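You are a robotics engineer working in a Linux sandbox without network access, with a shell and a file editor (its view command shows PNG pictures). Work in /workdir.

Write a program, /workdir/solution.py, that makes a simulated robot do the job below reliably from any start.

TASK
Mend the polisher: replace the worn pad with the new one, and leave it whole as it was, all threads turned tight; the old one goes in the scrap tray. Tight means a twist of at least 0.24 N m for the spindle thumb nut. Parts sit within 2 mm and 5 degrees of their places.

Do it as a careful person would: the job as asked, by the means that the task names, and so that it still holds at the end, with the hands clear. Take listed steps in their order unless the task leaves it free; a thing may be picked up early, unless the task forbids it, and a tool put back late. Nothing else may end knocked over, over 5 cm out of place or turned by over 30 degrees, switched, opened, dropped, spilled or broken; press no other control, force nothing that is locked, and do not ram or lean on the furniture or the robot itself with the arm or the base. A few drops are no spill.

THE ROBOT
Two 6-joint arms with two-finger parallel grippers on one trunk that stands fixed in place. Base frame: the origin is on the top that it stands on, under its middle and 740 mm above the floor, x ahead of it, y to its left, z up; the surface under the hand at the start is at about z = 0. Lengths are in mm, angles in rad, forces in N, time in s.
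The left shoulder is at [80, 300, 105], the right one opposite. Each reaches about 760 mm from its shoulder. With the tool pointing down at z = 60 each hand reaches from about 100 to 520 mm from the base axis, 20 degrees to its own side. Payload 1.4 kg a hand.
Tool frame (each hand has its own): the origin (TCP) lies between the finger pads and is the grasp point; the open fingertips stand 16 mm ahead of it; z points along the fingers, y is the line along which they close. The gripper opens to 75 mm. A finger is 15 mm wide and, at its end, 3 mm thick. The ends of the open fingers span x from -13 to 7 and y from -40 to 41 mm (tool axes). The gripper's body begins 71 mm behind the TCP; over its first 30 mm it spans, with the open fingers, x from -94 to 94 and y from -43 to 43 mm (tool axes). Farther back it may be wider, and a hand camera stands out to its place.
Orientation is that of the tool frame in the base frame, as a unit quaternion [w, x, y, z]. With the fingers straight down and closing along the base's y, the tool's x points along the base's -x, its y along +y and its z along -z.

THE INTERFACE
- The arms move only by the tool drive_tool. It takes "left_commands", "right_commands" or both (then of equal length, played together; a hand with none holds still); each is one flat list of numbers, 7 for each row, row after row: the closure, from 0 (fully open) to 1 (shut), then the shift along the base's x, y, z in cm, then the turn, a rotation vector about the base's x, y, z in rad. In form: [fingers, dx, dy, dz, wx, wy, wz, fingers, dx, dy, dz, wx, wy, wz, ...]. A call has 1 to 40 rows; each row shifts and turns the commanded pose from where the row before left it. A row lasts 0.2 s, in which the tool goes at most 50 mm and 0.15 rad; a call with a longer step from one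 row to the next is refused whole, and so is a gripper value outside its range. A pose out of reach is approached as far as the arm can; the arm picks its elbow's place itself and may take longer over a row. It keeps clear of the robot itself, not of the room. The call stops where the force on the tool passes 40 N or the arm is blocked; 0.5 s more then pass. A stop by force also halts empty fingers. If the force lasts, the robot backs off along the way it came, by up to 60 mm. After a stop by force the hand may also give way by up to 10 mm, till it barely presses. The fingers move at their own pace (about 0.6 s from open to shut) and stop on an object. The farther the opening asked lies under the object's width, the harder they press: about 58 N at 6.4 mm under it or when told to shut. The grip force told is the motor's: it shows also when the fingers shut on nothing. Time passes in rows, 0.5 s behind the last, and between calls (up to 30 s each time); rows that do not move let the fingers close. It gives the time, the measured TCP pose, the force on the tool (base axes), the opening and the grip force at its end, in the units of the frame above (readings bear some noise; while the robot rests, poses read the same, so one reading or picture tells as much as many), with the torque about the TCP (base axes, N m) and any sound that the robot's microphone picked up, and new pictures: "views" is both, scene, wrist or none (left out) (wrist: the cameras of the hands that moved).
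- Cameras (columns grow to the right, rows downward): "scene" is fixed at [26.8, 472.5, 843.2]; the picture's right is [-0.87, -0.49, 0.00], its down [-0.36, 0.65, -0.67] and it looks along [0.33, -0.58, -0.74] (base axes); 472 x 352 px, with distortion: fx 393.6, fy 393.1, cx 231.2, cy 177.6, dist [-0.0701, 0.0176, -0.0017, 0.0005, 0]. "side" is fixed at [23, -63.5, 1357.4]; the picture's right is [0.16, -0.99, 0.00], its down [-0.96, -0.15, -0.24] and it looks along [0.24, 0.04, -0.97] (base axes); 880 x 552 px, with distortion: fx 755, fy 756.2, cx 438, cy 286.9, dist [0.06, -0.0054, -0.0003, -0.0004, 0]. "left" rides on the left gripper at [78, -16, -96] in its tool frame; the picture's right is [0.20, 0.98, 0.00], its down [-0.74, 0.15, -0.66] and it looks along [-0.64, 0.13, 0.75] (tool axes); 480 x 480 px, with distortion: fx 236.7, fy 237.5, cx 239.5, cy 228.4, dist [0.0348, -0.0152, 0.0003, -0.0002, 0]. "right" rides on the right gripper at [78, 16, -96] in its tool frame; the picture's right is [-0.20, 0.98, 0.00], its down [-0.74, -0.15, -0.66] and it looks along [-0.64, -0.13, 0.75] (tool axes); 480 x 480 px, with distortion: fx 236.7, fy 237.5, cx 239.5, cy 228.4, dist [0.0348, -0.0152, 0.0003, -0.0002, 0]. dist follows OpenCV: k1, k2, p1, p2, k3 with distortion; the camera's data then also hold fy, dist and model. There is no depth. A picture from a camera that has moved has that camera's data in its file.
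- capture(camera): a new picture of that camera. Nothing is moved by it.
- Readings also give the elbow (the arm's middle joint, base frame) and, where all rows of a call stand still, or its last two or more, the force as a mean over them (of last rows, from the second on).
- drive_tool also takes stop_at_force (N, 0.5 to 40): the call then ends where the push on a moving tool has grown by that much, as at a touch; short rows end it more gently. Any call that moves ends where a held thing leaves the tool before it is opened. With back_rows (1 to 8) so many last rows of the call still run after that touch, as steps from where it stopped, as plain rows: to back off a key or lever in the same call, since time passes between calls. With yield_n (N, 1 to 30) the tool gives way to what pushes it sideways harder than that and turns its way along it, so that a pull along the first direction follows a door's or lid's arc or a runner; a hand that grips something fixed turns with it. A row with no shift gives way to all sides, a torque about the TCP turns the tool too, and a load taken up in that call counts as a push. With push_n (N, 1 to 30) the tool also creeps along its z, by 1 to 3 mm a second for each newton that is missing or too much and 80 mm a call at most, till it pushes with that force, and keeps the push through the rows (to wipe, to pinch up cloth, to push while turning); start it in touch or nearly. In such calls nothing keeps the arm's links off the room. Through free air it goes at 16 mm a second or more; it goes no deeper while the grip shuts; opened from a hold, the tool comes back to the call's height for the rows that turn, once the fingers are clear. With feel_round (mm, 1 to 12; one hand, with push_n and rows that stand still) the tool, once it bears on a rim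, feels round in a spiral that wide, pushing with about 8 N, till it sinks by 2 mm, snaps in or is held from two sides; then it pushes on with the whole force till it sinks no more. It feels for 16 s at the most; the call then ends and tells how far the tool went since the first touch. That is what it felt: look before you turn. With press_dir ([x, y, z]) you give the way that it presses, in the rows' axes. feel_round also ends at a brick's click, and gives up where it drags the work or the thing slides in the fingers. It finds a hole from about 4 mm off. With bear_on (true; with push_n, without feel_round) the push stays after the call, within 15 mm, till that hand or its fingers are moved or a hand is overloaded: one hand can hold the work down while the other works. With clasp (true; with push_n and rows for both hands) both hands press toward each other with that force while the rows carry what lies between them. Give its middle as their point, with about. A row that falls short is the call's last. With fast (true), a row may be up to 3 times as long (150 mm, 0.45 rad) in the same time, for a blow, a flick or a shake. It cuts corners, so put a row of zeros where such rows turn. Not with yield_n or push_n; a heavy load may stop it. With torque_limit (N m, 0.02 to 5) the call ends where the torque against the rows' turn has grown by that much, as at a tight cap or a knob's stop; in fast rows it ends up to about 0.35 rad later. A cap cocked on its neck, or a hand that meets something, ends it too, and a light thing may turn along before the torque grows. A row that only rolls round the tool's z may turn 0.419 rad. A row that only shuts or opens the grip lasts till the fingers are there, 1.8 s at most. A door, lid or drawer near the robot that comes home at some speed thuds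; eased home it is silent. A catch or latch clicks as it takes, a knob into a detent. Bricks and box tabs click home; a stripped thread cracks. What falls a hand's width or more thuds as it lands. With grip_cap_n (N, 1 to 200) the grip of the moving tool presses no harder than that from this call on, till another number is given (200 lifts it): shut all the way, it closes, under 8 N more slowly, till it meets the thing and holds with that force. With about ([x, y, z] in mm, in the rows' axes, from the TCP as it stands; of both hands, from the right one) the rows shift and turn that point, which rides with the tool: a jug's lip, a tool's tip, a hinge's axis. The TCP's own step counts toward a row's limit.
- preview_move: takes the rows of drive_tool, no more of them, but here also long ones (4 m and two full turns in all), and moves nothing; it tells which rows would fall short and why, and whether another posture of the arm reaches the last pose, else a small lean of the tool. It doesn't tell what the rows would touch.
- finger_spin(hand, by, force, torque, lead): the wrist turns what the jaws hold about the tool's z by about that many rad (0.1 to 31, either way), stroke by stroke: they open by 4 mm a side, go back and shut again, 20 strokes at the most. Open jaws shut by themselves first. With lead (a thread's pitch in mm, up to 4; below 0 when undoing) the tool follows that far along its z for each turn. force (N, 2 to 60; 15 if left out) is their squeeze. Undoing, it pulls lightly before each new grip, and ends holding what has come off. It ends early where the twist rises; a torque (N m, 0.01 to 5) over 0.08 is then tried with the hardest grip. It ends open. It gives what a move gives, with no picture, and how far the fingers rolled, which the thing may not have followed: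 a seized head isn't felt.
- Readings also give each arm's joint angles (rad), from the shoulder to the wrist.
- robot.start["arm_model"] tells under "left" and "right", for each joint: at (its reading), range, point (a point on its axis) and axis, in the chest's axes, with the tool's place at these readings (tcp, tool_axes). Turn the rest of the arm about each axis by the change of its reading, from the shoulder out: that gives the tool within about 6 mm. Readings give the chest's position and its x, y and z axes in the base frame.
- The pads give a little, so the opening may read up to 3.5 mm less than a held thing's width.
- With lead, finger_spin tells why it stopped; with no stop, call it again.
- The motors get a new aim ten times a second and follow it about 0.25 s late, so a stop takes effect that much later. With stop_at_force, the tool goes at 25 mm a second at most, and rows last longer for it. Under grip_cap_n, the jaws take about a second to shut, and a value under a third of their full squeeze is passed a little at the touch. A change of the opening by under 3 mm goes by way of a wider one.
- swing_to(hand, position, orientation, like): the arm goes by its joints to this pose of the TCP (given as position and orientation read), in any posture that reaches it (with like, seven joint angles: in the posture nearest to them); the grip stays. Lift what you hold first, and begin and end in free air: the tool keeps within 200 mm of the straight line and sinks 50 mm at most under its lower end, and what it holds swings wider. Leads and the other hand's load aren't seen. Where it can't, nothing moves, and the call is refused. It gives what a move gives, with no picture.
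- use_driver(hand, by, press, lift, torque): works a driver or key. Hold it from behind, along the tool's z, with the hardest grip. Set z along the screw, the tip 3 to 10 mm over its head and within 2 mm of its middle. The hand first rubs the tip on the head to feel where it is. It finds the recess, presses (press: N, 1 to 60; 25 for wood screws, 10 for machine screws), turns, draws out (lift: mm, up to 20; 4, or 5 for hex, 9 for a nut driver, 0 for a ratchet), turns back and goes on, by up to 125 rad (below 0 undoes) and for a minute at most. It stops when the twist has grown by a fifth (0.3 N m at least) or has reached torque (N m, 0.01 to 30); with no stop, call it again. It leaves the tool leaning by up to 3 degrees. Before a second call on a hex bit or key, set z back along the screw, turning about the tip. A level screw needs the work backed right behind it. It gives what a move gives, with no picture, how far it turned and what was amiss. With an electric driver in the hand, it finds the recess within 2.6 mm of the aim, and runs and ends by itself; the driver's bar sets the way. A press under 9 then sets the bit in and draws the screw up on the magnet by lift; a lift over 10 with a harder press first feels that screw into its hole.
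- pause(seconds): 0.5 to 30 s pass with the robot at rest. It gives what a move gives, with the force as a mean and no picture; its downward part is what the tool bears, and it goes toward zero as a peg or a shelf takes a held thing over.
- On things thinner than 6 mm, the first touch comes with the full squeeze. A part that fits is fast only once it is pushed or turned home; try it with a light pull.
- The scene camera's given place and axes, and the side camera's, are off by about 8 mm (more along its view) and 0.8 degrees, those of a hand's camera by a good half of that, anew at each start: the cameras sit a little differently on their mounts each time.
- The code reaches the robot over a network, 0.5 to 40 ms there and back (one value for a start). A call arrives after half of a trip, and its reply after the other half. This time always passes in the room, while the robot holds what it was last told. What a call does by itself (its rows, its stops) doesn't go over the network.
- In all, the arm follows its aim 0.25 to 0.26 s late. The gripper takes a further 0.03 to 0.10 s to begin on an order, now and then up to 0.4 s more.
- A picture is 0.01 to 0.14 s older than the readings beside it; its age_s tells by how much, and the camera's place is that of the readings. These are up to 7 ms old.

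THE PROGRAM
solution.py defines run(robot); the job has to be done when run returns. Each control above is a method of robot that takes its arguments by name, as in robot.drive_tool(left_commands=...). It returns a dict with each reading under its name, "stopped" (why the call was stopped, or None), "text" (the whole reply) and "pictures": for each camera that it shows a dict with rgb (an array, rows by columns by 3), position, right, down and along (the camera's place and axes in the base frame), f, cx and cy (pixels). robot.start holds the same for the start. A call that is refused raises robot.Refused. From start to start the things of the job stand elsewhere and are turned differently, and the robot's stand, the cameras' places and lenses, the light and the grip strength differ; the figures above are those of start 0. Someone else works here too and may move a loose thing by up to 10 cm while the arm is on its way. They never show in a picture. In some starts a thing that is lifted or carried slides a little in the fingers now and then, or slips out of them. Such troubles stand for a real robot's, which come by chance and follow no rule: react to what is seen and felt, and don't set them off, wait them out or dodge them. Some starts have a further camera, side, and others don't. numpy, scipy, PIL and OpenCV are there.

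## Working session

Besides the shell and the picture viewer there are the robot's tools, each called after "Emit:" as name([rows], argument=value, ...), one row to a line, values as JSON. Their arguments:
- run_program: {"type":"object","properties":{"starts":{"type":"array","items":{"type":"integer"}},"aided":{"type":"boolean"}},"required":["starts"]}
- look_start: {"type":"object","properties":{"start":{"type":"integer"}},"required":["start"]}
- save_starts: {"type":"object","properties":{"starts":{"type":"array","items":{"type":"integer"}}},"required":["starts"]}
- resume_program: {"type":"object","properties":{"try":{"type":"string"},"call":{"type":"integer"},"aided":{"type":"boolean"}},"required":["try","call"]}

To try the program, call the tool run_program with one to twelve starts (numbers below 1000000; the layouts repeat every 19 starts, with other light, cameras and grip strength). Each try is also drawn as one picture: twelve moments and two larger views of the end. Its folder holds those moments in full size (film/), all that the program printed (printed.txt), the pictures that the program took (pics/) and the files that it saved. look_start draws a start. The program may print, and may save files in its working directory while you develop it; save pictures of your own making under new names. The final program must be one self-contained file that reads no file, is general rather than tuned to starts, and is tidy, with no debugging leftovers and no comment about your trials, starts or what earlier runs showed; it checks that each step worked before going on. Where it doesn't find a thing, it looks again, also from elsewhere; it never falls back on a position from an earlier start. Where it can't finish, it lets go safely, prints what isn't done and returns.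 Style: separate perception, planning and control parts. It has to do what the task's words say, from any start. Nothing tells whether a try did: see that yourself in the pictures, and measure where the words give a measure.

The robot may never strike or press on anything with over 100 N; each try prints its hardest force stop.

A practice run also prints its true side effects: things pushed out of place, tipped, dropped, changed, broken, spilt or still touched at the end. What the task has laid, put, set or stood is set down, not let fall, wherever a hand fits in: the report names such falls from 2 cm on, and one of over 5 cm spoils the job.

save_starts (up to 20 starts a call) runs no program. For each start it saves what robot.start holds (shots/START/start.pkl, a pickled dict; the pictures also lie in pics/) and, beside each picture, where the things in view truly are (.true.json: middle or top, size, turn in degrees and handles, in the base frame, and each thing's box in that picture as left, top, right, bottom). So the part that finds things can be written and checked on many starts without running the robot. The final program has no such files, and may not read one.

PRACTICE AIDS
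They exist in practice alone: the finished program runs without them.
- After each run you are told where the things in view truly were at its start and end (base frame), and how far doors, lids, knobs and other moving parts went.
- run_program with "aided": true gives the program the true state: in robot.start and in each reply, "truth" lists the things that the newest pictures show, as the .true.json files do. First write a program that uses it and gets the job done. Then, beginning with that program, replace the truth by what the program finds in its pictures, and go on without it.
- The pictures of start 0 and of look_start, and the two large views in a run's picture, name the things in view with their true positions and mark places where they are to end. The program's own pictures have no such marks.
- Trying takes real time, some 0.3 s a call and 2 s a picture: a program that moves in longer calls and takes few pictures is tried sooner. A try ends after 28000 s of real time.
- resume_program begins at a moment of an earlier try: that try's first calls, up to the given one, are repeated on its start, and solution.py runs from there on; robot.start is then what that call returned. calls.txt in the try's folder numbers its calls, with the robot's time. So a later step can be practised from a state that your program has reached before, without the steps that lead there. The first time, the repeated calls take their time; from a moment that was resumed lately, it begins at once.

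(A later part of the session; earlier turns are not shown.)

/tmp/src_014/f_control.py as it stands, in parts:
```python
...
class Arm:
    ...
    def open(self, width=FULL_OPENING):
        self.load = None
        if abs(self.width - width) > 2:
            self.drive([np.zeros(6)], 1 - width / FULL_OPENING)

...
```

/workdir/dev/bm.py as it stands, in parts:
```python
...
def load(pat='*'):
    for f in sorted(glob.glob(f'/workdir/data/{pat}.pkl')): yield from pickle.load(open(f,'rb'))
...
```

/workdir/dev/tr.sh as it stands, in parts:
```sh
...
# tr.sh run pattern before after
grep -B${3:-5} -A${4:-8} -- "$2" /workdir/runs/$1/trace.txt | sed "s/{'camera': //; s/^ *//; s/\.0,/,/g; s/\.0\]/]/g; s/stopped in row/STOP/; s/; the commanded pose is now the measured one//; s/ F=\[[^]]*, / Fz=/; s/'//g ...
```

Emit:
run_program(starts=[0,1,2,3,4,5,6,7,8,9,10,11], aided=true)

```text
start 0: the program ran to its end; ended at 767 s after 466 calls; force stops 0; side effects: sp flange was dropped, not set down; picture: runs/015_start0/film.png
truly, at the start (base frame, mm): spindle polisher middle [217.0, 41.0, 58.0], turned -70.0 degrees; new pad middle [335.0, -90.0, 21.0], turned -70.0 degrees; clamp flange middle [217.0, 41.0, 97.0], turned -70.0 degrees; spindle thumb nut middle [217.0, 41.0, 109.0], turned -70.0 degrees; worn pad middle [217.0, 41.0, 81.0], turned -70.0 degrees; scrap top [475.0, 79.0, 4.0], turned 65.0 degrees; yellow plug middle [380.0, -305.0, 7.0], turned 90.0 degrees; red plug middle [380.0, -240.0, 7.0], turned 90.0 degrees; blue plug middle [380.0, -370.0, 7.0], turned 90.0 degrees; pad board middle [335.0, -90.0, 4.0], turned -70.0 degrees; scrap tray middle [475.0, 79.0, 15.0], turned 65.0 degrees; wiring chart middle [641.0, -470.0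, 303.0], turned -90.0 degrees; polisher leaflet middle [641.0, 33.0, 303.0], turned -90.0 degrees
truly, at the end (base frame, mm): spindle polisher middle [217.0, 41.0, 58.0], turned -70.0 degrees; new pad middle [217.0, 40.0, 80.0], turned -45.0 degrees; clamp flange middle [217.0, 41.0, 97.0], turned -108.0 degrees; spindle thumb nut middle [217.0, 41.0, 109.0], turned -74.0 degrees; worn pad middle [467.0, 88.0, 17.0], turned -6.0 degrees; scrap top [475.0, 79.0, 4.0], turned 65.0 degrees; yellow plug middle [380.0, -305.0, 7.0], turned 90.0 degrees; blue plug middle [380.0, -370.0, 7.0], turned 90.0 degrees; red plug middle [380.0, -240.0, 7.0], turned 90.0 degrees; pad board middle [335.0, -90.0, 4.0], turned -70.0 degrees; scrap tray middle [475.0, 79.0, 15.0], turned 65.0 degrees; wiring chart middle [641.0, -470.0, 303.0], turned -90.0 degrees
Trying again: the clamp flange slipped out of the fingers.
Trying again: the clamp flange slipped out of the fingers.
Trying again: the clamp flange slipped out of the fingers.
Trying again: the clamp flange slipped out of the fingers.
Trying again: the clamp flange slipped out of the fingers.
Trying again: the clamp flange slipped out of the fingers.
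Trying again: the clamp flange slipped out of the fingers.
The polisher is mended.
cpu 74

start 1: the program ran to its end; ended at 430 s after 259 calls; force stops 0; side effects: none; picture: runs/015_start1/film.png
truly, at the start (base frame, mm): spindle polisher middle [171.0, 17.0, 58.0], turned -91.0 degrees; new pad middle [143.0, -131.0, 21.0], turned -91.0 degrees; clamp flange middle [171.0, 17.0, 97.0], turned -91.0 degrees; spindle thumb nut middle [171.0, 17.0, 109.0], turned -91.0 degrees; worn pad middle [171.0, 17.0, 81.0], turned -91.0 degrees; scrap top [315.0, 160.0, 4.0], turned -90.0 degrees; red plug middle [230.0, -290.0, 7.0], turned 90.0 degrees; yellow plug middle [230.0, -355.0, 7.0], turned 90.0 degrees; scrap tray middle [315.0, 160.0, 15.0], turned -90.0 degrees; blue plug middle [230.0, -420.0, 7.0], turned 90.0 degrees; pad board middle [143.0, -131.0, 4.0], turned -91.0 degrees; polisher leaflet middle [497.0, -72.0, 303.0], turned -90.0 degrees; wiring chart middle [491.0, -520.0, 303.0], turned -90.0 degrees
truly, at the end (base frame, mm): spindle polisher middle [171.0, 17.0, 58.0], turned -91.0 degrees; new pad middle [171.0, 16.0, 81.0], turned -117.0 degrees; clamp flange middle [140.0, 62.0, 69.0], turned -132.0 degrees; spindle thumb nut middle [186.0, 146.0, 7.0], turned -17.0 degrees; worn pad middle [301.0, 160.0, 17.0], turned -29.0 degrees; scrap top [315.0, 160.0, 4.0], turned -90.0 degrees; red plug middle [230.0, -290.0, 7.0], turned 90.0 degrees; yellow plug middle [230.0, -355.0, 7.0], turned 90.0 degrees; blue plug middle [230.0, -420.0, 7.0], turned 90.0 degrees; scrap tray middle [315.0, 160.0, 15.0], turned -90.0 degrees; pad board middle [143.0, -131.0, 4.0], turned -91.0 degrees; wiring chart middle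 [491.0, -520.0, 303.0], turned -90.0 degrees; polisher leaflet middle [497.0, -72.0, 303.0], turned -90.0 degrees
Trying again: the clamp flange slipped out of the fingers.
Trying again: the clamp flange slipped out of the fingers.
Trying again: the clamp flange slipped out of the fingers.
Trying again: the clamp flange slipped out of the fingers.
Trying again: the clamp flange slipped out of the fingers.
Giving up: the clamp flange is nowhere to be seen.
Not done: the clamp flange isn't on the spindle; the thumb nut isn't on the spindle; the nut hasn't been tightened.
cpu 42

start 2: the program ran to its end; ended at 838 s after 527 calls; force stops 0; side effects: sp flange was dropped, not set down; picture: runs/015_start2/film.png
truly, at the start (base frame, mm): spindle polisher middle [310.0, -19.0, 58.0], turned -114.0 degrees; new pad middle [227.0, -144.0, 21.0], turned -114.0 degrees; clamp flange middle [310.0, -19.0, 97.0], turned -114.0 degrees; spindle thumb nut middle [310.0, -19.0, 109.0], turned -114.0 degrees; worn pad middle [310.0, -19.0, 81.0], turned -114.0 degrees; scrap top [315.0, 160.0, 4.0], turned -90.0 degrees; red plug middle [230.0, -290.0, 7.0], turned 90.0 degrees; scrap tray middle [315.0, 160.0, 15.0], turned -90.0 degrees; pad board middle [227.0, -144.0, 4.0], turned -114.0 degrees; yellow plug middle [230.0, -355.0, 7.0], turned 90.0 degrees; blue plug middle [230.0, -420.0, 7.0], turned 90.0 degrees; polisher leaflet middle [491.0, 31.0, 303.0], turned -90.0 degrees; wiring chart middle [491.0, -520.0, 303.0], turned -90.0 degrees
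truly, at the end (base frame, mm): spindle polisher middle [310.0, -19.0, 58.0], turned -114.0 degrees; new pad middle [311.0, -19.0, 80.0], turned -51.0 degrees; clamp flange middle [310.0, -19.0, 97.0], turned -155.0 degrees; spindle thumb nut middle [310.0, -19.0, 109.0], turned -52.0 degrees; worn pad middle [299.0, 167.0, 17.0], turned -114.0 degrees; scrap top [315.0, 160.0, 4.0], turned -90.0 degrees; red plug middle [230.0, -290.0, 7.0], turned 90.0 degrees; yellow plug middle [230.0, -355.0, 7.0], turned 90.0 degrees; blue plug middle [230.0, -420.0, 7.0], turned 90.0 degrees; pad board middle [227.0, -144.0, 4.0], turned -114.0 degrees; scrap tray middle [315.0, 160.0, 15.0], turned -90.0 degrees; wiring chart middle [491.0, -520.0, 303.0], turned -90.0 degrees; polisher leaflet middle [491.0, 31.0, 303.0], turned -90.0 degrees
Trying again: the clamp flange slipped out of the fingers.
Trying again: the clamp flange slipped out of the fingers.
Trying again: the clamp flange slipped out of the fingers.
Trying again: the clamp flange slipped out of the fingers.
Trying again: the clamp flange slipped out of the fingers.
Trying again: the clamp flange slipped out of the fingers.
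Trying again: the clamp flange slipped out of the fingers.
Trying again: the clamp flange slipped out of the fingers.
The polisher is mended.
cpu 51

start 3: the program ran to its end; ended at 458 s after 283 calls; force stops 0; side effects: none; picture: runs/015_start3/film.png
truly, at the start (base frame, mm): spindle polisher middle [168.0, 0.0, 58.0], turned -98.0 degrees; new pad middle [238.0, -146.0, 21.0], turned -87.0 degrees; clamp flange middle [168.0, 0.0, 97.0], turned -98.0 degrees; spindle thumb nut middle [168.0, 0.0, 109.0], turned -98.0 degrees; worn pad middle [168.0, 0.0, 81.0], turned -98.0 degrees; scrap top [315.0, 160.0, 4.0], turned -90.0 degrees; red plug middle [230.0, -290.0, 7.0], turned 90.0 degrees; pad board middle [238.0, -146.0, 4.0], turned -87.0 degrees; yellow plug middle [230.0, -355.0, 7.0], turned 90.0 degrees; scrap tray middle [315.0, 160.0, 15.0], turned -90.0 degrees; blue plug middle [230.0, -420.0, 7.0], turned 90.0 degrees; polisher leaflet middle [493.0, -40.0, 303.0], turned -89.0 degrees; wiring chart middle [491.0, -520.0, 303.0], turned -90.0 degrees
truly, at the end (base frame, mm): spindle polisher middle [168.0, 0.0, 58.0], turned -98.0 degrees; new pad middle [168.0, 0.0, 81.0], turned -91.0 degrees; clamp flange middle [68.0, -4.0, 5.0], turned 118.0 degrees; spindle thumb nut middle [198.0, 131.0, 7.0], turned -31.0 degrees; worn pad middle [307.0, 150.0, 17.0], turned -25.0 degrees; scrap top [315.0, 160.0, 4.0], turned -90.0 degrees; yellow plug middle [230.0, -355.0, 7.0], turned 90.0 degrees; red plug middle [230.0, -290.0, 7.0], turned 90.0 degrees; blue plug middle [230.0, -420.0, 7.0], turned 90.0 degrees; scrap tray middle [315.0, 160.0, 15.0], turned -90.0 degrees; pad board middle [238.0, -146.0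, 4.0], turned -87.0 degrees; wiring chart middle [491.0, -520.0, 303.0], turned -90.0 degrees; polisher leaflet middle [493.0, -40.0, 303.0], turned -89.0 degrees
Trying again: the clamp flange slipped out of the fingers.
Trying again: the clamp flange slipped out of the fingers.
Trying again: the clamp flange slipped out of the fingers.
Trying again: the clamp flange slipped out of the fingers.
Trying again: the clamp flange slipped out of the fingers.
Trying again: the clamp flange slipped out of the fingers.
Giving up: no hand can get at the clamp flange.
Not done: the clamp flange isn't on the spindle; the thumb nut isn't on the spindle; the nut hasn't been tightened.
cpu 48

start 4: the program ran to its end; ended at 834 s after 540 calls; force stops 0; side effects: sp flange was dropped, not set down; picture: runs/015_start4/film.png
truly, at the start (base frame, mm): spindle polisher middle [323.0, -98.0, 58.0], turned -84.0 degrees; new pad middle [216.0, -240.0, 21.0], turned -94.0 degrees; clamp flange middle [323.0, -98.0, 97.0], turned -84.0 degrees; spindle thumb nut middle [323.0, -98.0, 109.0], turned -84.0 degrees; worn pad middle [323.0, -98.0, 81.0], turned -84.0 degrees; scrap top [315.0, 110.0, 4.0], turned -90.0 degrees; yellow plug middle [230.0, -405.0, 7.0], turned 90.0 degrees; red plug middle [230.0, -340.0, 7.0], turned 90.0 degrees; blue plug middle [230.0, -470.0, 7.0], turned 90.0 degrees; pad board middle [216.0, -240.0, 4.0], turned -94.0 degrees; scrap tray middle [315.0, 110.0, 15.0], turned -90.0 degrees; wiring chart middle [491.0, -570.0, 303.0], turned -90.0 degrees; polisher leaflet middle [491.0, -78.0, 303.0], turned -91.0 degrees
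truly, at the end (base frame, mm): spindle polisher middle [323.0, -98.0, 58.0], turned -84.0 degrees; new pad middle [324.0, -98.0, 80.0], turned -61.0 degrees; clamp flange middle [324.0, -98.0, 97.0], turned 140.0 degrees; spindle thumb nut middle [323.0, -98.0, 109.0], turned -127.0 degrees; worn pad middle [324.0, 110.0, 17.0], turned -61.0 degrees; scrap top [316.0, 110.0, 4.0], turned -90.0 degrees; red plug middle [230.0, -340.0, 7.0], turned 90.0 degrees; pad board middle [216.0, -240.0, 4.0], turned -94.0 degrees; yellow plug middle [230.0, -405.0, 7.0], turned 90.0 degrees; blue plug middle [230.0, -470.0, 7.0], turned 90.0 degrees; scrap tray middle [316.0, 110.0, 15.0], turned -90.0 degrees; polisher leaflet middle [491.0, -78.0, 303.0], turned -91.0 degrees; wiring chart middle [491.0, -570.0, 303.0], turned -90.0 degrees
Trying again: the clamp flange slipped out of the fingers.
Trying again: the clamp flange slipped out of the fingers.
Trying again: the clamp flange slipped out of the fingers.
Trying again: the clamp flange slipped out of the fingers.
Trying again: the clamp flange slipped out of the fingers.
Trying again: the clamp flange slipped out of the fingers.
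Trying again: the clamp flange slipped out of the fingers.
The polisher is mended.
cpu 58

start 5: the program ran to its end; ended at 660 s after 421 calls; force stops 0; side effects: none; picture: runs/015_start5/film.png
truly, at the start (base frame, mm): spindle polisher middle [284.0, -20.0, 58.0], turned -105.0 degrees; new pad middle [320.0, -208.0, 21.0], turned -93.0 degrees; clamp flange middle [284.0, -20.0, 97.0], turned -105.0 degrees; spindle thumb nut middle [284.0, -20.0, 109.0], turned -105.0 degrees; worn pad middle [284.0, -20.0, 81.0], turned -105.0 degrees; scrap top [415.0, 160.0, 4.0], turned -90.0 degrees; red plug middle [330.0, -290.0, 7.0], turned 90.0 degrees; yellow plug middle [330.0, -355.0, 7.0], turned 90.0 degrees; pad board middle [320.0, -208.0, 4.0], turned -93.0 degrees; scrap tray middle [415.0, 160.0, 15.0], turned -90.0 degrees; blue plug middle [330.0, -420.0, 7.0], turned 90.0 degrees; wiring chart middle [591.0, -520.0, 303.0], turned -90.0 degrees; polisher leaflet middle [596.0, -71.0, 303.0], turned -88.0 degrees
truly, at the end (base frame, mm): spindle polisher middle [284.0, -20.0, 58.0], turned -105.0 degrees; new pad middle [284.0, -20.0, 80.0], turned -37.0 degrees; clamp flange middle [284.0, -20.0, 97.0], turned 37.0 degrees; spindle thumb nut middle [284.0, -20.0, 109.0], turned 167.0 degrees; worn pad middle [411.0, 156.0, 17.0], turned -48.0 degrees; scrap top [415.0, 160.0, 4.0], turned -90.0 degrees; yellow plug middle [330.0, -355.0, 7.0], turned 90.0 degrees; red plug middle [330.0, -290.0, 7.0], turned 90.0 degrees; blue plug middle [330.0, -420.0, 7.0], turned 90.0 degrees; pad board middle [320.0, -208.0, 4.0], turned -93.0 degrees; scrap tray middle [415.0, 160.0, 15.0], turned -90.0 degrees; wiring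 chart middle [591.0, -520.0, 303.0], turned -90.0 degrees; polisher leaflet middle [596.0, -71.0, 303.0], turned -88.0 degrees
Trying again: the clamp flange slipped out of the fingers.
Trying again: the clamp flange slipped out of the fingers.
Trying again: the clamp flange slipped out of the fingers.
Trying again: the clamp flange slipped out of the fingers.
Trying again: the clamp flange slipped out of the fingers.
Trying again: the clamp flange slipped out of the fingers.
Trying again: the clamp flange slipped out of the fingers.
The polisher is mended.
cpu 47

start 6: the program ran to its end; ended at 317 s after 196 calls; force stops 0; side effects: none; picture: runs/015_start6/film.png
truly, at the start (base frame, mm): spindle polisher middle [255.0, -23.0, 58.0], turned -94.0 degrees; new pad middle [219.0, -169.0, 21.0], turned -94.0 degrees; clamp flange middle [255.0, -23.0, 97.0], turned -94.0 degrees; spindle thumb nut middle [255.0, -23.0, 109.0], turned -94.0 degrees; worn pad middle [255.0, -23.0, 81.0], turned -94.0 degrees; scrap top [365.0, 160.0, 4.0], turned -90.0 degrees; red plug middle [280.0, -290.0, 7.0], turned 90.0 degrees; yellow plug middle [280.0, -355.0, 7.0], turned 90.0 degrees; blue plug middle [280.0, -420.0, 7.0], turned 90.0 degrees; scrap tray middle [365.0, 160.0, 15.0], turned -90.0 degrees; pad board middle [219.0, -169.0, 4.0], turned -94.0 degrees; wiring chart middle [541.0, -520.0, 303.0], turned -90.0 degrees; polisher leaflet middle [545.0, -71.0, 303.0], turned -92.0 degrees
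truly, at the end (base frame, mm): spindle polisher middle [255.0, -23.0, 58.0], turned -94.0 degrees; new pad middle [255.0, -24.0, 81.0], turned -113.0 degrees; clamp flange middle [189.0, -43.0, 56.0], turned -16.0 degrees; spindle thumb nut middle [135.0, 0.0, 7.0], turned -69.0 degrees; worn pad middle [347.0, 164.0, 17.0], turned -37.0 degrees; scrap top [365.0, 160.0, 4.0], turned -90.0 degrees; red plug middle [280.0, -290.0, 7.0], turned 90.0 degrees; yellow plug middle [280.0, -355.0, 7.0], turned 90.0 degrees; blue plug middle [280.0, -420.0, 7.0], turned 90.0 degrees; pad board middle [219.0, -169.0, 4.0], turned -94.0 degrees; scrap tray middle [365.0, 160.0, 15.0], turned -90.0 degrees; wiring chart middle [541.0, -520.0, 303.0], turned -90.0 degrees; polisher leaflet middle [545.0, -71.0, 303.0], turned -92.0 degrees
Trying again: the clamp flange slipped out of the fingers.
Trying again: the clamp flange slipped out of the fingers.
Trying again: the clamp flange slipped out of the fingers.
Giving up: no hand can get at the clamp flange.
Not done: the clamp flange isn't on the spindle; the thumb nut isn't on the spindle; the nut hasn't been tightened.
cpu 24

start 7: the program ran to its end; ended at 726 s after 449 calls; force stops 0; side effects: sp scrap was pushed out of place; sp flange was dropped, not set down; picture: runs/015_start7/film.png
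truly, at the start (base frame, mm): spindle polisher middle [284.0, -147.0, 58.0], turned -95.0 degrees; new pad middle [247.0, -292.0, 21.0], turned -95.0 degrees; clamp flange middle [284.0, -147.0, 97.0], turned -95.0 degrees; spindle thumb nut middle [284.0, -147.0, 109.0], turned -95.0 degrees; worn pad middle [284.0, -147.0, 81.0], turned -95.0 degrees; scrap top [365.0, 60.0, 4.0], turned -90.0 degrees; pad board middle [247.0, -292.0, 4.0], turned -95.0 degrees; red plug middle [280.0, -390.0, 7.0], turned 90.0 degrees; yellow plug middle [280.0, -455.0, 7.0], turned 90.0 degrees; blue plug middle [280.0, -520.0, 7.0], turned 90.0 degrees; scrap tray middle [365.0, 60.0, 15.0], turned -90.0 degrees; polisher leaflet middle [540.0, -138.0, 303.0], turned -91.0 degrees; wiring chart middle [541.0, -620.0, 303.0], turned -90.0 degrees
truly, at the end (base frame, mm): spindle polisher middle [284.0, -147.0, 58.0], turned -95.0 degrees; new pad middle [284.0, -147.0, 80.0], turned -28.0 degrees; clamp flange middle [284.0, -147.0, 97.0], turned -136.0 degrees; spindle thumb nut middle [284.0, -147.0, 109.0], turned -141.0 degrees; worn pad middle [343.0, -14.0, 17.0], turned -40.0 degrees; scrap top [364.0, -18.0, 4.0], turned -91.0 degrees; pad board middle [247.0, -292.0, 4.0], turned -95.0 degrees; red plug middle [280.0, -390.0, 7.0], turned 90.0 degrees; yellow plug middle [280.0, -455.0, 7.0], turned 90.0 degrees; blue plug middle [280.0, -520.0, 7.0], turned 90.0 degrees; polisher leaflet middle [540.0, -138.0, 303.0], turned -91.0 degrees; scrap tray middle [364.0, -18.0, 15.0], turned -91.0 degrees; wiring chart middle [541.0, -620.0, 303.0], turned -90.0 degrees
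Trying again: the clamp flange slipped out of the fingers.
Trying again: the clamp flange slipped out of the fingers.
Trying again: the clamp flange slipped out of the fingers.
Trying again: the clamp flange slipped out of the fingers.
Trying again: the fingers didn't close on the clamp flange.
Trying again: the fingers didn't close on the clamp flange.
Trying again: the fingers didn't close on the clamp flange.
Trying again: the clamp flange slipped out of the fingers.
Trying again: the clamp flange slipped out of the fingers.
Trying again: the clamp flange slipped out of the fingers.
The polisher is mended.
cpu 47

start 8: the program ran to its end; ended at 223 s after 130 calls; force stops 0; side effects: none; picture: runs/015_start8/film.png
truly, at the start (base frame, mm): spindle polisher middle [175.0, -99.0, 58.0], turned -84.0 degrees; new pad middle [255.0, -223.0, 21.0], turned -73.0 degrees; clamp flange middle [175.0, -99.0, 97.0], turned -84.0 degrees; spindle thumb nut middle [175.0, -99.0, 109.0], turned -84.0 degrees; worn pad middle [175.0, -99.0, 81.0], turned -84.0 degrees; scrap top [315.0, 60.0, 4.0], turned -90.0 degrees; pad board middle [255.0, -223.0, 4.0], turned -73.0 degrees; red plug middle [230.0, -390.0, 7.0], turned 90.0 degrees; yellow plug middle [230.0, -455.0, 7.0], turned 90.0 degrees; polisher leaflet middle [501.0, -159.0, 303.0], turned -89.0 degrees; blue plug middle [230.0, -520.0, 7.0], turned 90.0 degrees; scrap tray middle [315.0, 60.0, 15.0], turned -90.0 degrees; wiring chart middle [491.0, -620.0, 303.0], turned -90.0 degrees
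truly, at the end (base frame, mm): spindle polisher middle [175.0, -99.0, 58.0], turned -84.0 degrees; new pad middle [255.0, -223.0, 21.0], turned -73.0 degrees; clamp flange middle [185.0, -92.0, 110.0], turned -73.0 degrees; spindle thumb nut middle [144.0, 28.0, 7.0], turned -81.0 degrees; worn pad middle [175.0, -99.0, 81.0], turned -83.0 degrees; scrap top [315.0, 60.0, 4.0], turned -90.0 degrees; red plug middle [230.0, -390.0, 7.0], turned 90.0 degrees; pad board middle [255.0, -223.0, 4.0], turned -73.0 degrees; yellow plug middle [230.0, -455.0, 7.0], turned 90.0 degrees; blue plug middle [230.0, -520.0, 7.0], turned 90.0 degrees; polisher leaflet middle [501.0, -159.0, 303.0], turned -89.0 degrees; scrap tray middle [315.0, 60.0, 15.0], turned -90.0 degrees; wiring chart middle [491.0, -620.0, 303.0], turned -90.0 degrees
Trying again: the clamp flange slipped out of the fingers.
Giving up: the clamp flange is nowhere to be seen.
Not done: the worn pad isn't in the scrap tray; the new pad isn't on the spindle; the clamp flange isn't on the spindle; the thumb nut isn't on the spindle; the nut hasn't been tightened.
cpu 19

start 9: the program ran to its end; ended at 459 s after 279 calls; force stops 0; side effects: none; picture: runs/015_start9/film.png
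truly, at the start (base frame, mm): spindle polisher middle [230.0, -5.0, 58.0], turned -88.0 degrees; new pad middle [315.0, -152.0, 21.0], turned -83.0 degrees; clamp flange middle [230.0, -5.0, 97.0], turned -88.0 degrees; spindle thumb nut middle [230.0, -5.0, 109.0], turned -88.0 degrees; worn pad middle [230.0, -5.0, 81.0], turned -88.0 degrees; scrap top [415.0, 160.0, 4.0], turned -90.0 degrees; red plug middle [330.0, -290.0, 7.0], turned 90.0 degrees; yellow plug middle [330.0, -355.0, 7.0], turned 90.0 degrees; scrap tray middle [415.0, 160.0, 15.0], turned -90.0 degrees; blue plug middle [330.0, -420.0, 7.0], turned 90.0 degrees; pad board middle [315.0, -152.0, 4.0], turned -83.0 degrees; wiring chart middle [591.0, -520.0, 303.0], turned -90.0 degrees; polisher leaflet middle [593.0, -44.0, 303.0], turned -91.0 degrees
truly, at the end (base frame, mm): spindle polisher middle [230.0, -5.0, 58.0], turned -88.0 degrees; new pad middle [230.0, -5.0, 81.0], turned -65.0 degrees; clamp flange middle [229.0, 8.0, 110.0], turned 111.0 degrees; spindle thumb nut middle [173.0, -152.0, 7.0], turned -58.0 degrees; worn pad middle [410.0, 156.0, 17.0], turned -30.0 degrees; scrap top [415.0, 160.0, 4.0], turned -90.0 degrees; red plug middle [330.0, -290.0, 7.0], turned 90.0 degrees; yellow plug middle [330.0, -355.0, 7.0], turned 90.0 degrees; blue plug middle [330.0, -420.0, 7.0], turned 90.0 degrees; pad board middle [315.0, -152.0, 4.0], turned -83.0 degrees; scrap tray middle [415.0, 160.0, 15.0], turned -90.0 degrees; wiring chart middle [591.0, -520.0, 303.0], turned -90.0 degrees
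Trying again: the clamp flange slipped out of the fingers.
Trying again: the clamp flange slipped out of the fingers.
Trying again: the clamp flange slipped out of the fingers.
Trying again: the clamp flange slipped out of the fingers.
Trying again: the clamp flange slipped out of the fingers.
Trying again: the clamp flange slipped out of the fingers.
Giving up: the clamp flange is nowhere to be seen.
Not done: the clamp flange isn't on the spindle; the thumb nut isn't on the spindle; the nut hasn't been tightened.
cpu 44

start 10: the program ran to its end; ended at 635 s after 400 calls; force stops 0; side effects: none; picture: runs/015_start10/film.png
truly, at the start (base frame, mm): spindle polisher middle [287.0, 131.0, 58.0], turned -43.0 degrees; new pad middle [321.0, -121.0, 21.0], turned -94.0 degrees; clamp flange middle [287.0, 131.0, 97.0], turned -43.0 degrees; spindle thumb nut middle [287.0, 131.0, 109.0], turned -43.0 degrees; worn pad middle [287.0, 131.0, 81.0], turned -43.0 degrees; scrap top [465.0, 110.0, 4.0], turned -90.0 degrees; red plug middle [380.0, -340.0, 7.0], turned 90.0 degrees; yellow plug middle [380.0, -405.0, 7.0], turned 90.0 degrees; blue plug middle [380.0, -470.0, 7.0], turned 90.0 degrees; pad board middle [321.0, -121.0, 4.0], turned -94.0 degrees; scrap tray middle [465.0, 110.0, 15.0], turned -90.0 degrees; polisher leaflet middle [642.0, -90.0, 303.0], turned -91.0 degrees; wiring chart middle [641.0, -570.0, 303.0], turned -90.0 degrees
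truly, at the end (base frame, mm): spindle polisher middle [287.0, 131.0, 58.0], turned -43.0 degrees; new pad middle [287.0, 131.0, 80.0], turned -47.0 degrees; clamp flange middle [288.0, 131.0, 97.0], turned 150.0 degrees; spindle thumb nut middle [287.0, 131.0, 109.0], turned -76.0 degrees; worn pad middle [445.0, 106.0, 17.0], turned 13.0 degrees; scrap top [466.0, 110.0, 4.0], turned -90.0 degrees; red plug middle [380.0, -340.0, 7.0], turned 90.0 degrees; yellow plug middle [380.0, -405.0, 7.0], turned 90.0 degrees; blue plug middle [380.0, -470.0, 7.0], turned 90.0 degrees; pad board middle [321.0, -121.0, 4.0], turned -94.0 degrees; scrap tray middle [466.0, 110.0, 15.0], turned -90.0 degrees
Trying again: the clamp flange slipped out of the fingers.
Trying again: the clamp flange slipped out of the fingers.
Trying again: the clamp flange slipped out of the fingers.
Trying again: the clamp flange slipped out of the fingers.
Trying again: the clamp flange slipped out of the fingers.
Trying again: the clamp flange slipped out of the fingers.
Trying again: the clamp flange slipped out of the fingers.
The polisher is mended.
cpu 53

start 11: the program ran to its end; ended at 358 s after 224 calls; force stops 0; side effects: none; picture: runs/015_start11/film.png
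truly, at the start (base frame, mm): spindle polisher middle [182.0, 105.0, 58.0], turned -79.0 degrees; new pad middle [185.0, -45.0, 21.0], turned -79.0 degrees; clamp flange middle [182.0, 105.0, 97.0], turned -79.0 degrees; spindle thumb nut middle [182.0, 105.0, 109.0], turned -79.0 degrees; worn pad middle [182.0, 105.0, 81.0], turned -79.0 degrees; scrap top [265.0, 260.0, 4.0], turned -90.0 degrees; scrap tray middle [265.0, 260.0, 15.0], turned -90.0 degrees; wiring chart middle [441.0, -420.0, 303.0], turned -90.0 degrees; blue plug middle [180.0, -320.0, 7.0], turned 90.0 degrees; yellow plug middle [180.0, -255.0, 7.0], turned 90.0 degrees; red plug middle [180.0, -190.0, 7.0], turned 90.0 degrees; polisher leaflet middle [447.0, 59.0, 303.0], turned -90.0 degrees
truly, at the end (base frame, mm): spindle polisher middle [182.0, 105.0, 58.0], turned -79.0 degrees; new pad middle [182.0, 105.0, 81.0], turned -92.0 degrees; clamp flange middle [48.0, 27.0, 17.0], turned -69.0 degrees; spindle thumb nut middle [178.0, 423.0, 7.0], turned -23.0 degrees; worn pad middle [258.0, 268.0, 17.0], turned -12.0 degrees; scrap top [267.0, 260.0, 4.0], turned -90.0 degrees; blue plug middle [180.0, -320.0, 7.0], turned 90.0 degrees; yellow plug middle [180.0, -255.0, 7.0], turned 90.0 degrees; scrap tray middle [267.0, 260.0, 15.0], turned -90.0 degrees; red plug middle [180.0, -190.0, 7.0], turned 90.0 degrees; wiring chart middle [441.0, -420.0, 303.0], turned -90.0 degrees; pad board middle [185.0, -45.0, 4.0], turned -79.0 degrees; polisher leaflet middle [447.0, 59.0, 303.0], turned -90.0 degrees
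Trying again: the clamp flange slipped out of the fingers.
Trying again: the clamp flange slipped out of the fingers.
Giving up: the clamp flange is nowhere to be seen.
Not done: the clamp flange isn't on the spindle; the thumb nut isn't on the spindle; the nut hasn't been tightened.
cpu 30
```

```bash
cd /workdir; for s in 0 1 2 3 4 5 6 7 8 9 10 11; do echo "start $s"; grep '^DROP' runs/015_start$s/trace.txt | sed 's/DROP clamp flange//; s/  */ /g'; done
```

```text
start 0
 row 2/9 #101 at [196. 225. 5.] local [-180.1 43.2 5. ] d 185 tilt 180
 row 0/6 #172 at [203. 212. 5.] local [-165.5 45.3 5. ] d 172 tilt 180
 row 4/6 #192 at [225. 83. 58.] local [-36.7 21.9 58. ] d 43 tilt 170
 row 0/3 #240 at [224. 83. 58.] local [-37.1 20.9 58. ] d 43 tilt 170
 row 1/3 #290 at [233. 95. 56.] local [-45.3 33.5 56. ] d 56 tilt 0
 row 10/29 #308 at [183. 141. 5.] local [-105.6 2.3 5. ] d 106 tilt 180
 row 3/5 #336 at [201. 126. 5.] local [-85.3 14. 5. ] d 86 tilt 180
start 1
 row 5/6 #99 at [ 63. 136. 5.] local [-117.1 -110.1 5. ] d 161 tilt 0
 row 5/6 #163 at [122. 53. 56.] local [-35.1 -49.6 56. ] d 61 tilt 180
 row 7/9 #186 at [138. 59. 56.] local [-41.4 -33.7 56. ] d 53 tilt 180
 row 0/8 #205 at [138. 58. 56.] local [-40.4 -33.7 56. ] d 53 tilt 180
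 row 2/8 #226 at [140. 62. 69.] local [-44.5 -31.8 69. ] d 55 tilt 90
start 2
 row 6/10 #151 at [203. -27. 5.] local [ 50.8 -94.5 5. ] d 107 tilt 0
 row 5/12 #241 at [207. -5. 5.] local [ 29.1 -99.8 5. ] d 104 tilt 0
 row 1/4 #261 at [221. 16. 5.] local [ 4.2 -95.5 5. ] d 96 tilt 180
 row 0/6 #282 at [220. 16. 5.] local [ 4.6 -96.5 5. ] d 97 tilt 180
 row 3/5 #304 at [226. 12. 5.] local [ 5.8 -89.3 5. ] d 90 tilt 180
 row 3/6 #325 at [255. 9. 56.] local [ -3.2 -61.6 56. ] d 62 tilt 180
 row 2/4 #344 at [265. 8. 56.] local [ -6.4 -52.1 56. ] d 52 tilt 180
start 3
 row 2/9 #98 at [146. 64. 56.] local [-60.3 -30.7 56. ] d 68 tilt 180
 row 3/6 #162 at [129. 137. 5.] local [-130.2 -57.7 5. ] d 142 tilt 180
 row 1/9 #199 at [ 80. 145. 5.] local [-131.3 -107.3 5. ] d 170 tilt 180
 row 3/6 #232 at [131. 53. 56.] local [-47.3 -44. 56. ] d 65 tilt 180
 row 1/6 #252 at [135. 49. 56.] local [-43.9 -39.5 56. ] d 59 tilt 180
 row 6/7 #273 at [67. -4. 5.] local [ 18. -99.5 5. ] d 101 tilt 3
start 4
 row 8/10 #151 at [200. -39. 5.] local [ -71.5 -116.2 5. ] d 136 tilt 0
 row 5/6 #216 at [223. -91. 5.] local [-17.4 -98.7 5. ] d 100 tilt 0
 row 3/5 #236 at [280. -99. 58.] local [ -3.5 -42.9 58. ] d 43 tilt 10
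 row 0/7 #259 at [ 272. -105. 56.] local [ 1.6 -51.5 56. ] d 51 tilt 0
 row 2/3 #276 at [267. -96. 56.] local [ -7.8 -55.5 56. ] d 56 tilt 0
 row 2/4 #295 at [ 126. -118. 5.] local [ -0.7 -198. 5. ] d 198 tilt 180
 row 9/12 #333 at [ 271. -112. 56.] local [ 8.5 -53.2 56. ] d 54 tilt 180
start 5
 row 0/5 #111 at [284. -20. 98.] local [ 0. -0. 98.] d 0 tilt 0
 row 3/5 #126 at [ 201. -142. 5.] local [139.3 -48.6 5. ] d 148 tilt 0
 row 0/5 #190 at [ 200. -140. 5.] local [137.7 -50.1 5. ] d 146 tilt 0
 row 3/5 #217 at [252. -74. 56.] local [ 60.4 -16.9 56. ] d 63 tilt 180
 row 1/4 #236 at [252. -73. 56.] local [ 59.5 -17.2 56. ] d 62 tilt 180
 row 0/3 #256 at [253. -72. 56.] local [ 58.3 -16.5 56. ] d 61 tilt 180
 row 2/3 #271 at [255. -69. 56.] local [ 54.8 -15.3 56. ] d 57 tilt 180
start 6
 row 0/8 #100 at [255. -23. 98.] local [ 0. 0. 98.] d 0 tilt 0
 row 5/8 #114 at [140. -61. 5.] local [ 45.9 -112.1 5. ] d 121 tilt 0
 row 11/14 #176 at [189. -43. 56.] local [ 24.6 -64.4 56. ] d 69 tilt 180
start 7
 row 3/5 #101 at [253. -19. 5.] local [-124.8 -42. 5. ] d 132 tilt 0
 row 2/5 #169 at [285. -48. 5.] local [-98.7 -7.6 5. ] d 99 tilt 180
 row 3/5 #193 at [290. -92. 56.] local [-55.3 1.2 56. ] d 55 tilt 0
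 row 2/7 #209 at [284. 49. 5.] local [-195.3 -17.1 5. ] d 196 tilt 0
 row 3/10 #285 at [242. -36. 5.] local [-106.9 -51.5 5. ] d 119 tilt 180
 row 0/6 #302 at [228. -54. 5.] local [-87.8 -63.9 5. ] d 109 tilt 180
 row 1/4 #321 at [255. 13. 5.] local [-156.9 -42.8 5. ] d 163 tilt 180
start 8
 row 9/12 #98 at [185. -92. 110.] local [ -5.9 10.7 110. ] d 12 tilt 59
start 9
 row 3/5 #113 at [241. 98. 5.] local [-102.6 14.6 5. ] d 104 tilt 0
 row 1/31 #190 at [161. 139. 5.] local [-146.3 -63.9 5. ] d 160 tilt 180
 row 2/6 #209 at [186. 185. 5.] local [-191.4 -37.3 5. ] d 195 tilt 180
 row 2/10 #228 at [208. 150. 5.] local [-155.7 -16.6 5. ] d 157 tilt 180
 row 5/6 #246 at [229. 8. 110.] local [-13. -0.5 110. ] d 13 tilt 122
start 10
 row 3/5 #96 at [218. 44. 5.] local [ 8.9 -110.7 5. ] d 111 tilt 0
 row 17/19 #154 at [235. 111. 56.] local [-24.4 -50.1 56. ] d 56 tilt 0
 row 2/15 #173 at [237. 120. 56.] local [-29.1 -42.1 56. ] d 51 tilt 0
 row 1/17 #191 at [229. 124. 56.] local [-37.6 -44.7 56. ] d 58 tilt 0
 row 0/16 #210 at [230. 124. 56.] local [-36.9 -44. 56. ] d 57 tilt 0
 row 11/16 #230 at [226. 146. 56.] local [-54.8 -30.6 56. ] d 63 tilt 0
 row 5/17 #249 at [233. 154. 56.] local [-55.2 -20. 56. ] d 59 tilt 0
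start 11
 row 3/12 #127 at [67. 96. 5.] local [ -13.1 -114.6 5. ] d 115 tilt 0
 row 9/11 #192 at [48. 27. 17.] local [ 51. -146.4 17. ] d 155 tilt 90
```

```bash
cd /workdir; awk '/#209 /{f=1} f{print} /#262 /{exit}' runs/015_start7/trace.txt | sed "s/{'camera': //; s/  */ /g; s/'//g; s/\.0,/,/g; s/\.0\]/]/g; s/(w pad.*//; s/(n pad[^)]*)//; s/(b nut[^)]*)//" | cut -c1-140 | head -80; python - <<'E'
import pickle
L=pickle.load(open('/workdir/runs/015_start7/log.pkl','rb'))
last=None
for i,(n,k,o) in enumerate(L):
    for t in o.get('truth',[]):
        if t['name']=='scrap tray' and t['centre']!=last: print(i,t['centre'],t['yaw']); last=t['centre']
E
```

```text
 #209 capture side} [
DROP clamp flange row 2/7 #209 at [284. 49. 5.] local [-195.3 -17.1 5. ] d 196 tilt 0
 #210 t=325.9 r n=1 c=1.00 d=[0. 0. 0.] w=0.00 p=[289.1, -154.7, 148.5] F=[0, -0.6, -1.7] Mz=0.02 W=0.0 
== recover 
 #211 t=327.1 r n=1 c=0.30 d=[0. 0. 0.] w=0.00 p=[289, -154.3, 148.4] F=[-1.2, -1, -0.3] Mz=0.03 W=52.9 
== find clamp flange
 #212 t=328.3 r n=3 c=0.30 d=[-2.5 -2.2 26.7] w=0.00 p=[288.1, -156.3, 174.1] F=[3.1, 2.6, 2.8] Mz=-0.02 W=52.9 
 #213 capture right} [
 observe right -> True share 1.00 moved [-0.3 0.4 0.6 0.1 -0.1 0.1] pol [ 294.2 -137.3]
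 on_spindle clamp flange -> False share 1.00 z 0.0
 sight clamp flange [260. 0. 0.] 480 -> 0.67 [286.6 60.6 0.2] 
== pick clamp flange
 pick clamp flange [286.6 60.6 0.2] inf -> <right c2.6 tilt0.32 1.6> 
 #214 t=330.7 r n=1 c=0.23 d=[0. 0. 0.] w=0.00 p=[287.6, -156.4, 174.2] F=[-0.1, 0.2, -0.4] Mz=-0.03 W=58.1 
 #215 t=333.1 r n=9 c=0.23 d=[ 5.7 192.7 -31.7] w=0.99 p=[292, 33.4, 141.7] F=[-2.3, -4.3, -1.6] Mz=-0.01 W=58.1 nut 7.0/-59.0
 #216 capture right} [
 observe right -> False share 0.00 moved [0. 0. 0. 0. 0. 0.] pol [ 294.2 -137.3]
 sight clamp flange [286.6 60.6 0.2] 125 -> 0.52 [284.5 63.5 1.4] 
 #217 t=335.5 r n=8 c=0.23 d=[ -1.7 4.9 -109.4] w=0.01 p=[290.3, 41.5, 37] F=[0.2, -0.1, 0.3] Mz=-0.02 W=58.1 
 settle [284.7 58.7 37.2] -> None miss [ 0.2 -3.1 -4.8 -0.1 0.4 -0.4]
 #218 capture right} [
 observe right -> False share 0.00 moved [0. 0. 0. 0. 0. 0.] pol [ 294.2 -137.3]
 sight clamp flange [286.6 60.6 0.2] 60 -> 0.61 [286. 65.7 3. ] 
 #219 t=337.4 r n=6 c=0.23 d=[ 1.5 -1. -18.1] w=-0.01 p=[291.3, 40.9, 22.5] F=[0.4, 1.1, 2.5] Mz=-0.01 W=57.7 
 #220 t=339.3 r n=6 c=0.23 d=[ 0.5 -0.5 -3.6] w=-0.00 p=[293.7, 41, 21.7] F=[-2, -3.8, 4.6] Mz=0.04 W=57.7 
 #221 t=341.0 r n=6 c=0.23 d=[-1.9 -0.6 -2.8] w=0.00 p=[291.6, 40.9, 22] F=[-0.5, 1.3, 6.3] Mz=-0.06 W=57.7 
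 settle [286.2 61. 23.8] -> None miss [ 0.3 -0.5 -3.1 0.4 0.3 0.3]
 #222 t=342.1 r n=3 c=0.23 d=[-0.1 -0.1 -8.8] w=-0.00 p=[291.6, 41.2, 21.4] F=[0.6, 2.2, 10.3] Mz=-0.05 W=57.7 
 press_down 8.85 -> 8.34 low 7.4
 #223 t=343.3 r n=3 c=0.23 d=[0. 0.1 6.3] w=0.00 p=[291.7, 41.2, 21.9] F=[-0.9, -0.5, 4.9] Mz=-0.03 W=57.7 
 press_down -6.34 -> 2.52 low 7.9
 #224 t=348.8 r n=1 c=1.00 d=[0. 0. 0.] w=0.00 p=[293.5, 42.6, 22.2] F=[0.1, -0.8, 6.1] Mz=-0.07 W=37.7 
 #225 t=349.7 r n=1 c=0.23 d=[0. 0. 0.] w=0.00 p=[292.7, 43.3, 22.1] F=[-1.2, -1.8, 4.5] Mz=-0.02 W=57.7 
 shut_on clamp flange -> False low 8.3
!! pick Mishap("the fingers didnt close on the clamp flange")
== recover 
 #226 t=350.7 r n=1 c=0.10 d=[0. 0. 0.] w=0.00 p=[293.1, 43.8, 22] F=[-1, 0.3, 4.3] Mz=-0.03 W=67.7 
 #227 t=352.2 r n=5 c=0.10 d=[ 0.8 1.2 121.6] w=-0.00 p=[291.4, 39.2, 128.7] F=[-0.3, 0, -1.9] Mz=0.04 W=67.7 
== find clamp flange
== withdraw
 #228 t=353.2 r n=2 c=0.10 d=[ 0.1 0.1 12.5] w=-0.00 p=[292.4, 39.7, 142.2] F=[-2.4, -3.7, -2.4] Mz=0.0 W=67.7 
 #229 t=356.8 r n=15 c=0.10 d=[ -78.5 -371.8 30.1] w=-1.76 p=[215.2, -332.2, 173.9] F=[1, 1.3, 2] Mz=-0.04 W=67.7 nut 7.0/-59.0
 #230 t=359.1 l n=9 c=0.30 d=[ 34.1 -272.6 -2.2] w=-0.94 p=[279.3, 42.5, 186.2] F=[1.5, -0.1, 1.4] Mz=0.03 W=52.9 nut 7.0/-59.0
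 #231 capture left} [
 observe left -> True share 0.99 moved [ 1.1 0.5 1.9 -0.5 -0.2 0.3] pol [ 294.4 -137.8]
 on_spindle clamp flange -> False share 0.99 z 0.0
 sight clamp flange [260. 0. 0.] 480 -> 0.79 [289.1 62. 0. ] 
== pick clamp flange
 pick clamp flange [289.1 62. 0. ] inf -> <right c3.1 tilt0.32 1.6> 
== withdraw
 #232 t=363.3 l n=9 c=0.30 d=[-34.9 269.6 -1.6] w=0.93 p=[243.2, 309.8, 184.5] F=[1, -1, -0.5] Mz=0.02 W=52.9 nut 7.0/-59.0
 #233 t=364.2 r n=1 c=0.23 d=[0. 0. 0.] w=0.00 p=[214.8, -332.2, 173.4] F=[0, 0.4, 1.6] Mz=-0.03 W=57.7 
 #234 t=367.8 r n=15 c=0.23 d=[ 80.1 370.6 -30.6] w=1.75 p=[292.7, 37.6, 141.6] F=[0.4, -1.1, -1.3] Mz=0.0 W=57.7 nut 7.0/-59.0
 #235 capture right} [
 observe right -> False share 0.00 moved [0. 0. 0. 0. 0. 0.] pol [ 294.4 -137.8]
 sight clamp flange [289.1 62. 0. ] 125 -> 0.52 [287.2 64. 1.5] 
 #236 t=370.1 r n=8 c=0.23 d=[ -0.4 1.7 -109.3] w=0.01 p=[294.2, 43.3, 47.2] F=[-0.8, 0.9, 7.7] Mz=-0.05 W=57.7 
 settle [287.4 59.2 37.3] -> None miss [ -1.6 -3.9 -15.1 -0.8 1.1 0.1]
 #237 capture right} [
 observe right -> False share 0.00 moved [0. 0. 0. 0. 0. 0.] pol [ 294.4 -137.8]
 sight clamp flange [289.1 62. 0. ] 60 -> 0.65 [288.1 65. 2.9] 
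 #238 t=372.0 r n=6 c=0.23 d=[ -1. -3.2 -28.4] w=0.00 p=[300.2, 49.2, 44.8] F=[-1.7, 0.7, 17.2] Mz=-0.09 W=57.4 
 #239 t=373.8 r n=6 c=0.23 d=[ -7. -9.1 -26. ] w=-0.00 p=[300.4, 49.4, 43.6] F=[-3.9, -3.6, 25.8] Mz=-0.15 W=57.4 
 #240 t=375.5 r n=6 c=0.23 d=[ -7.2 -9.3 -24.8] w=-0.00 p=[302.9, 49.3, 17.8] F=[-4.9, -3.3, 23.6] Mz=-0.09 W=57.4 
 settle [288.3 60.2 23.7] -> None miss [-9.5 -9.3 0.5 -1.6 1.9 0.3]
 #241 t=376.7 r n=3 c=0.23 d=[-0. -0. -5.4] w=-0.00 p=[302.5, 48.7, 14.5] F=[-3.4, -3.5, 25.5] Mz=-0.12 W=57.4 
 press_down 5.38 -> 1.95 low 0.9
 #242 t=377.6 r n=2 c=0.23 d=[-0. -0. -3.] w=-0.00 p=[302.2, 48, 12.8] F=[-4.2, -2.7, 26.5] Mz=-0.12 W=57.4 
 press_down 3 -> 3.20 low -0.9
 #243 t=380.4 r n=1 c=1.00 d=[0. 0. 0.] w=0.00 p=[321.5, 57.8, 15.2] F=[0.4, -3, 25.6] Mz=0.11 W=2.6 
 #244 t=381.5 r n=1 c=0.23 d=[0. 0. 0.] w=0.00 p=[305.4, 60.4, 13.8] F=[-3.8, -3.5, 25.1] Mz=-0.03 W=57.4 
 shut_on clamp flange -> False low 1.2
!! pick Mishap("the fingers didnt close on the clamp flange")
== recover 
 #245 t=382.4 r n=1 c=0.10 d=[0. 0. 0.] w=0.00 p=[304.8, 61.7, 13.3] F=[-3.9, -4.3, 24.5] Mz=-0.04 W=67.0 
 #246 t=384.0 r n=5 c=0.10 d=[ 0.9 1.3 130.9] w=-0.00 p=[278.1, 19.6, 72.9] F=[-2.3, -3, -2.5] Mz=0.04 W=67.3 
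== find clamp flange
== withdraw
 #247 t=385.3 r n=4 c=0.10 d=[ 0.5 0.7 70.1] w=-0.00 p=[277.5, 18.4, 144.8] F=[-1.5, -2, -1.5] Mz=-0.01 W=67.3 
 #248 t=388.9 r n=15 c=0.10 d=[ -63.5 -350.2 27.6] w=-1.75 p=[215.4, -330, 173.4] F=[2.2, 2.4, 3.2] Mz=-0.04 W=67.3 nut 7.0/-59.0
0 [365.0, 60.0, 15.0] -90.0
217 [364.0, 60.0, 15.0] -90.0
222 [365.0, 60.0, 15.0] -90.0
223 [365.0, 61.0, 15.0] -90.0
224 [358.0, 62.0, 17.0] -90.0
225 [366.0, 63.0, 15.0] -89.0
226 [371.0, 65.0, 15.0] -89.0
227 [368.0, 63.0, 15.0] -89.0
236 [369.0, 63.0, 15.0] -89.0
238 [375.0, 70.0, 15.0] -89.0
240 [375.0, 72.0, 15.0] -89.0
243 [373.0, 81.0, 19.0] -89.0
244 [380.0, 85.0, 15.0] -88.0
245 [384.0, 88.0, 15.0] -88.0
246 [352.0, 53.0, 15.0] -81.0
257 [353.0, 53.0, 15.0] -81.0
259 [354.0, 54.0, 15.0] -81.0
262 [354.0, 55.0, 19.0] -82.0
263 [363.0, 55.0, 15.0] -84.0
264 [369.0, 56.0, 15.0] -84.0
265 [363.0, 52.0, 15.0] -83.0
274 [361.0, 51.0, 15.0] -83.0
277 [361.0, 52.0, 15.0] -83.0
278 [362.0, 52.0, 15.0] -83.0
281 [359.0, 56.0, 17.0] -80.0
282 [353.0, 48.0, 116.0] -79.0
283 [364.0, -18.0, 15.0] -91.0
```

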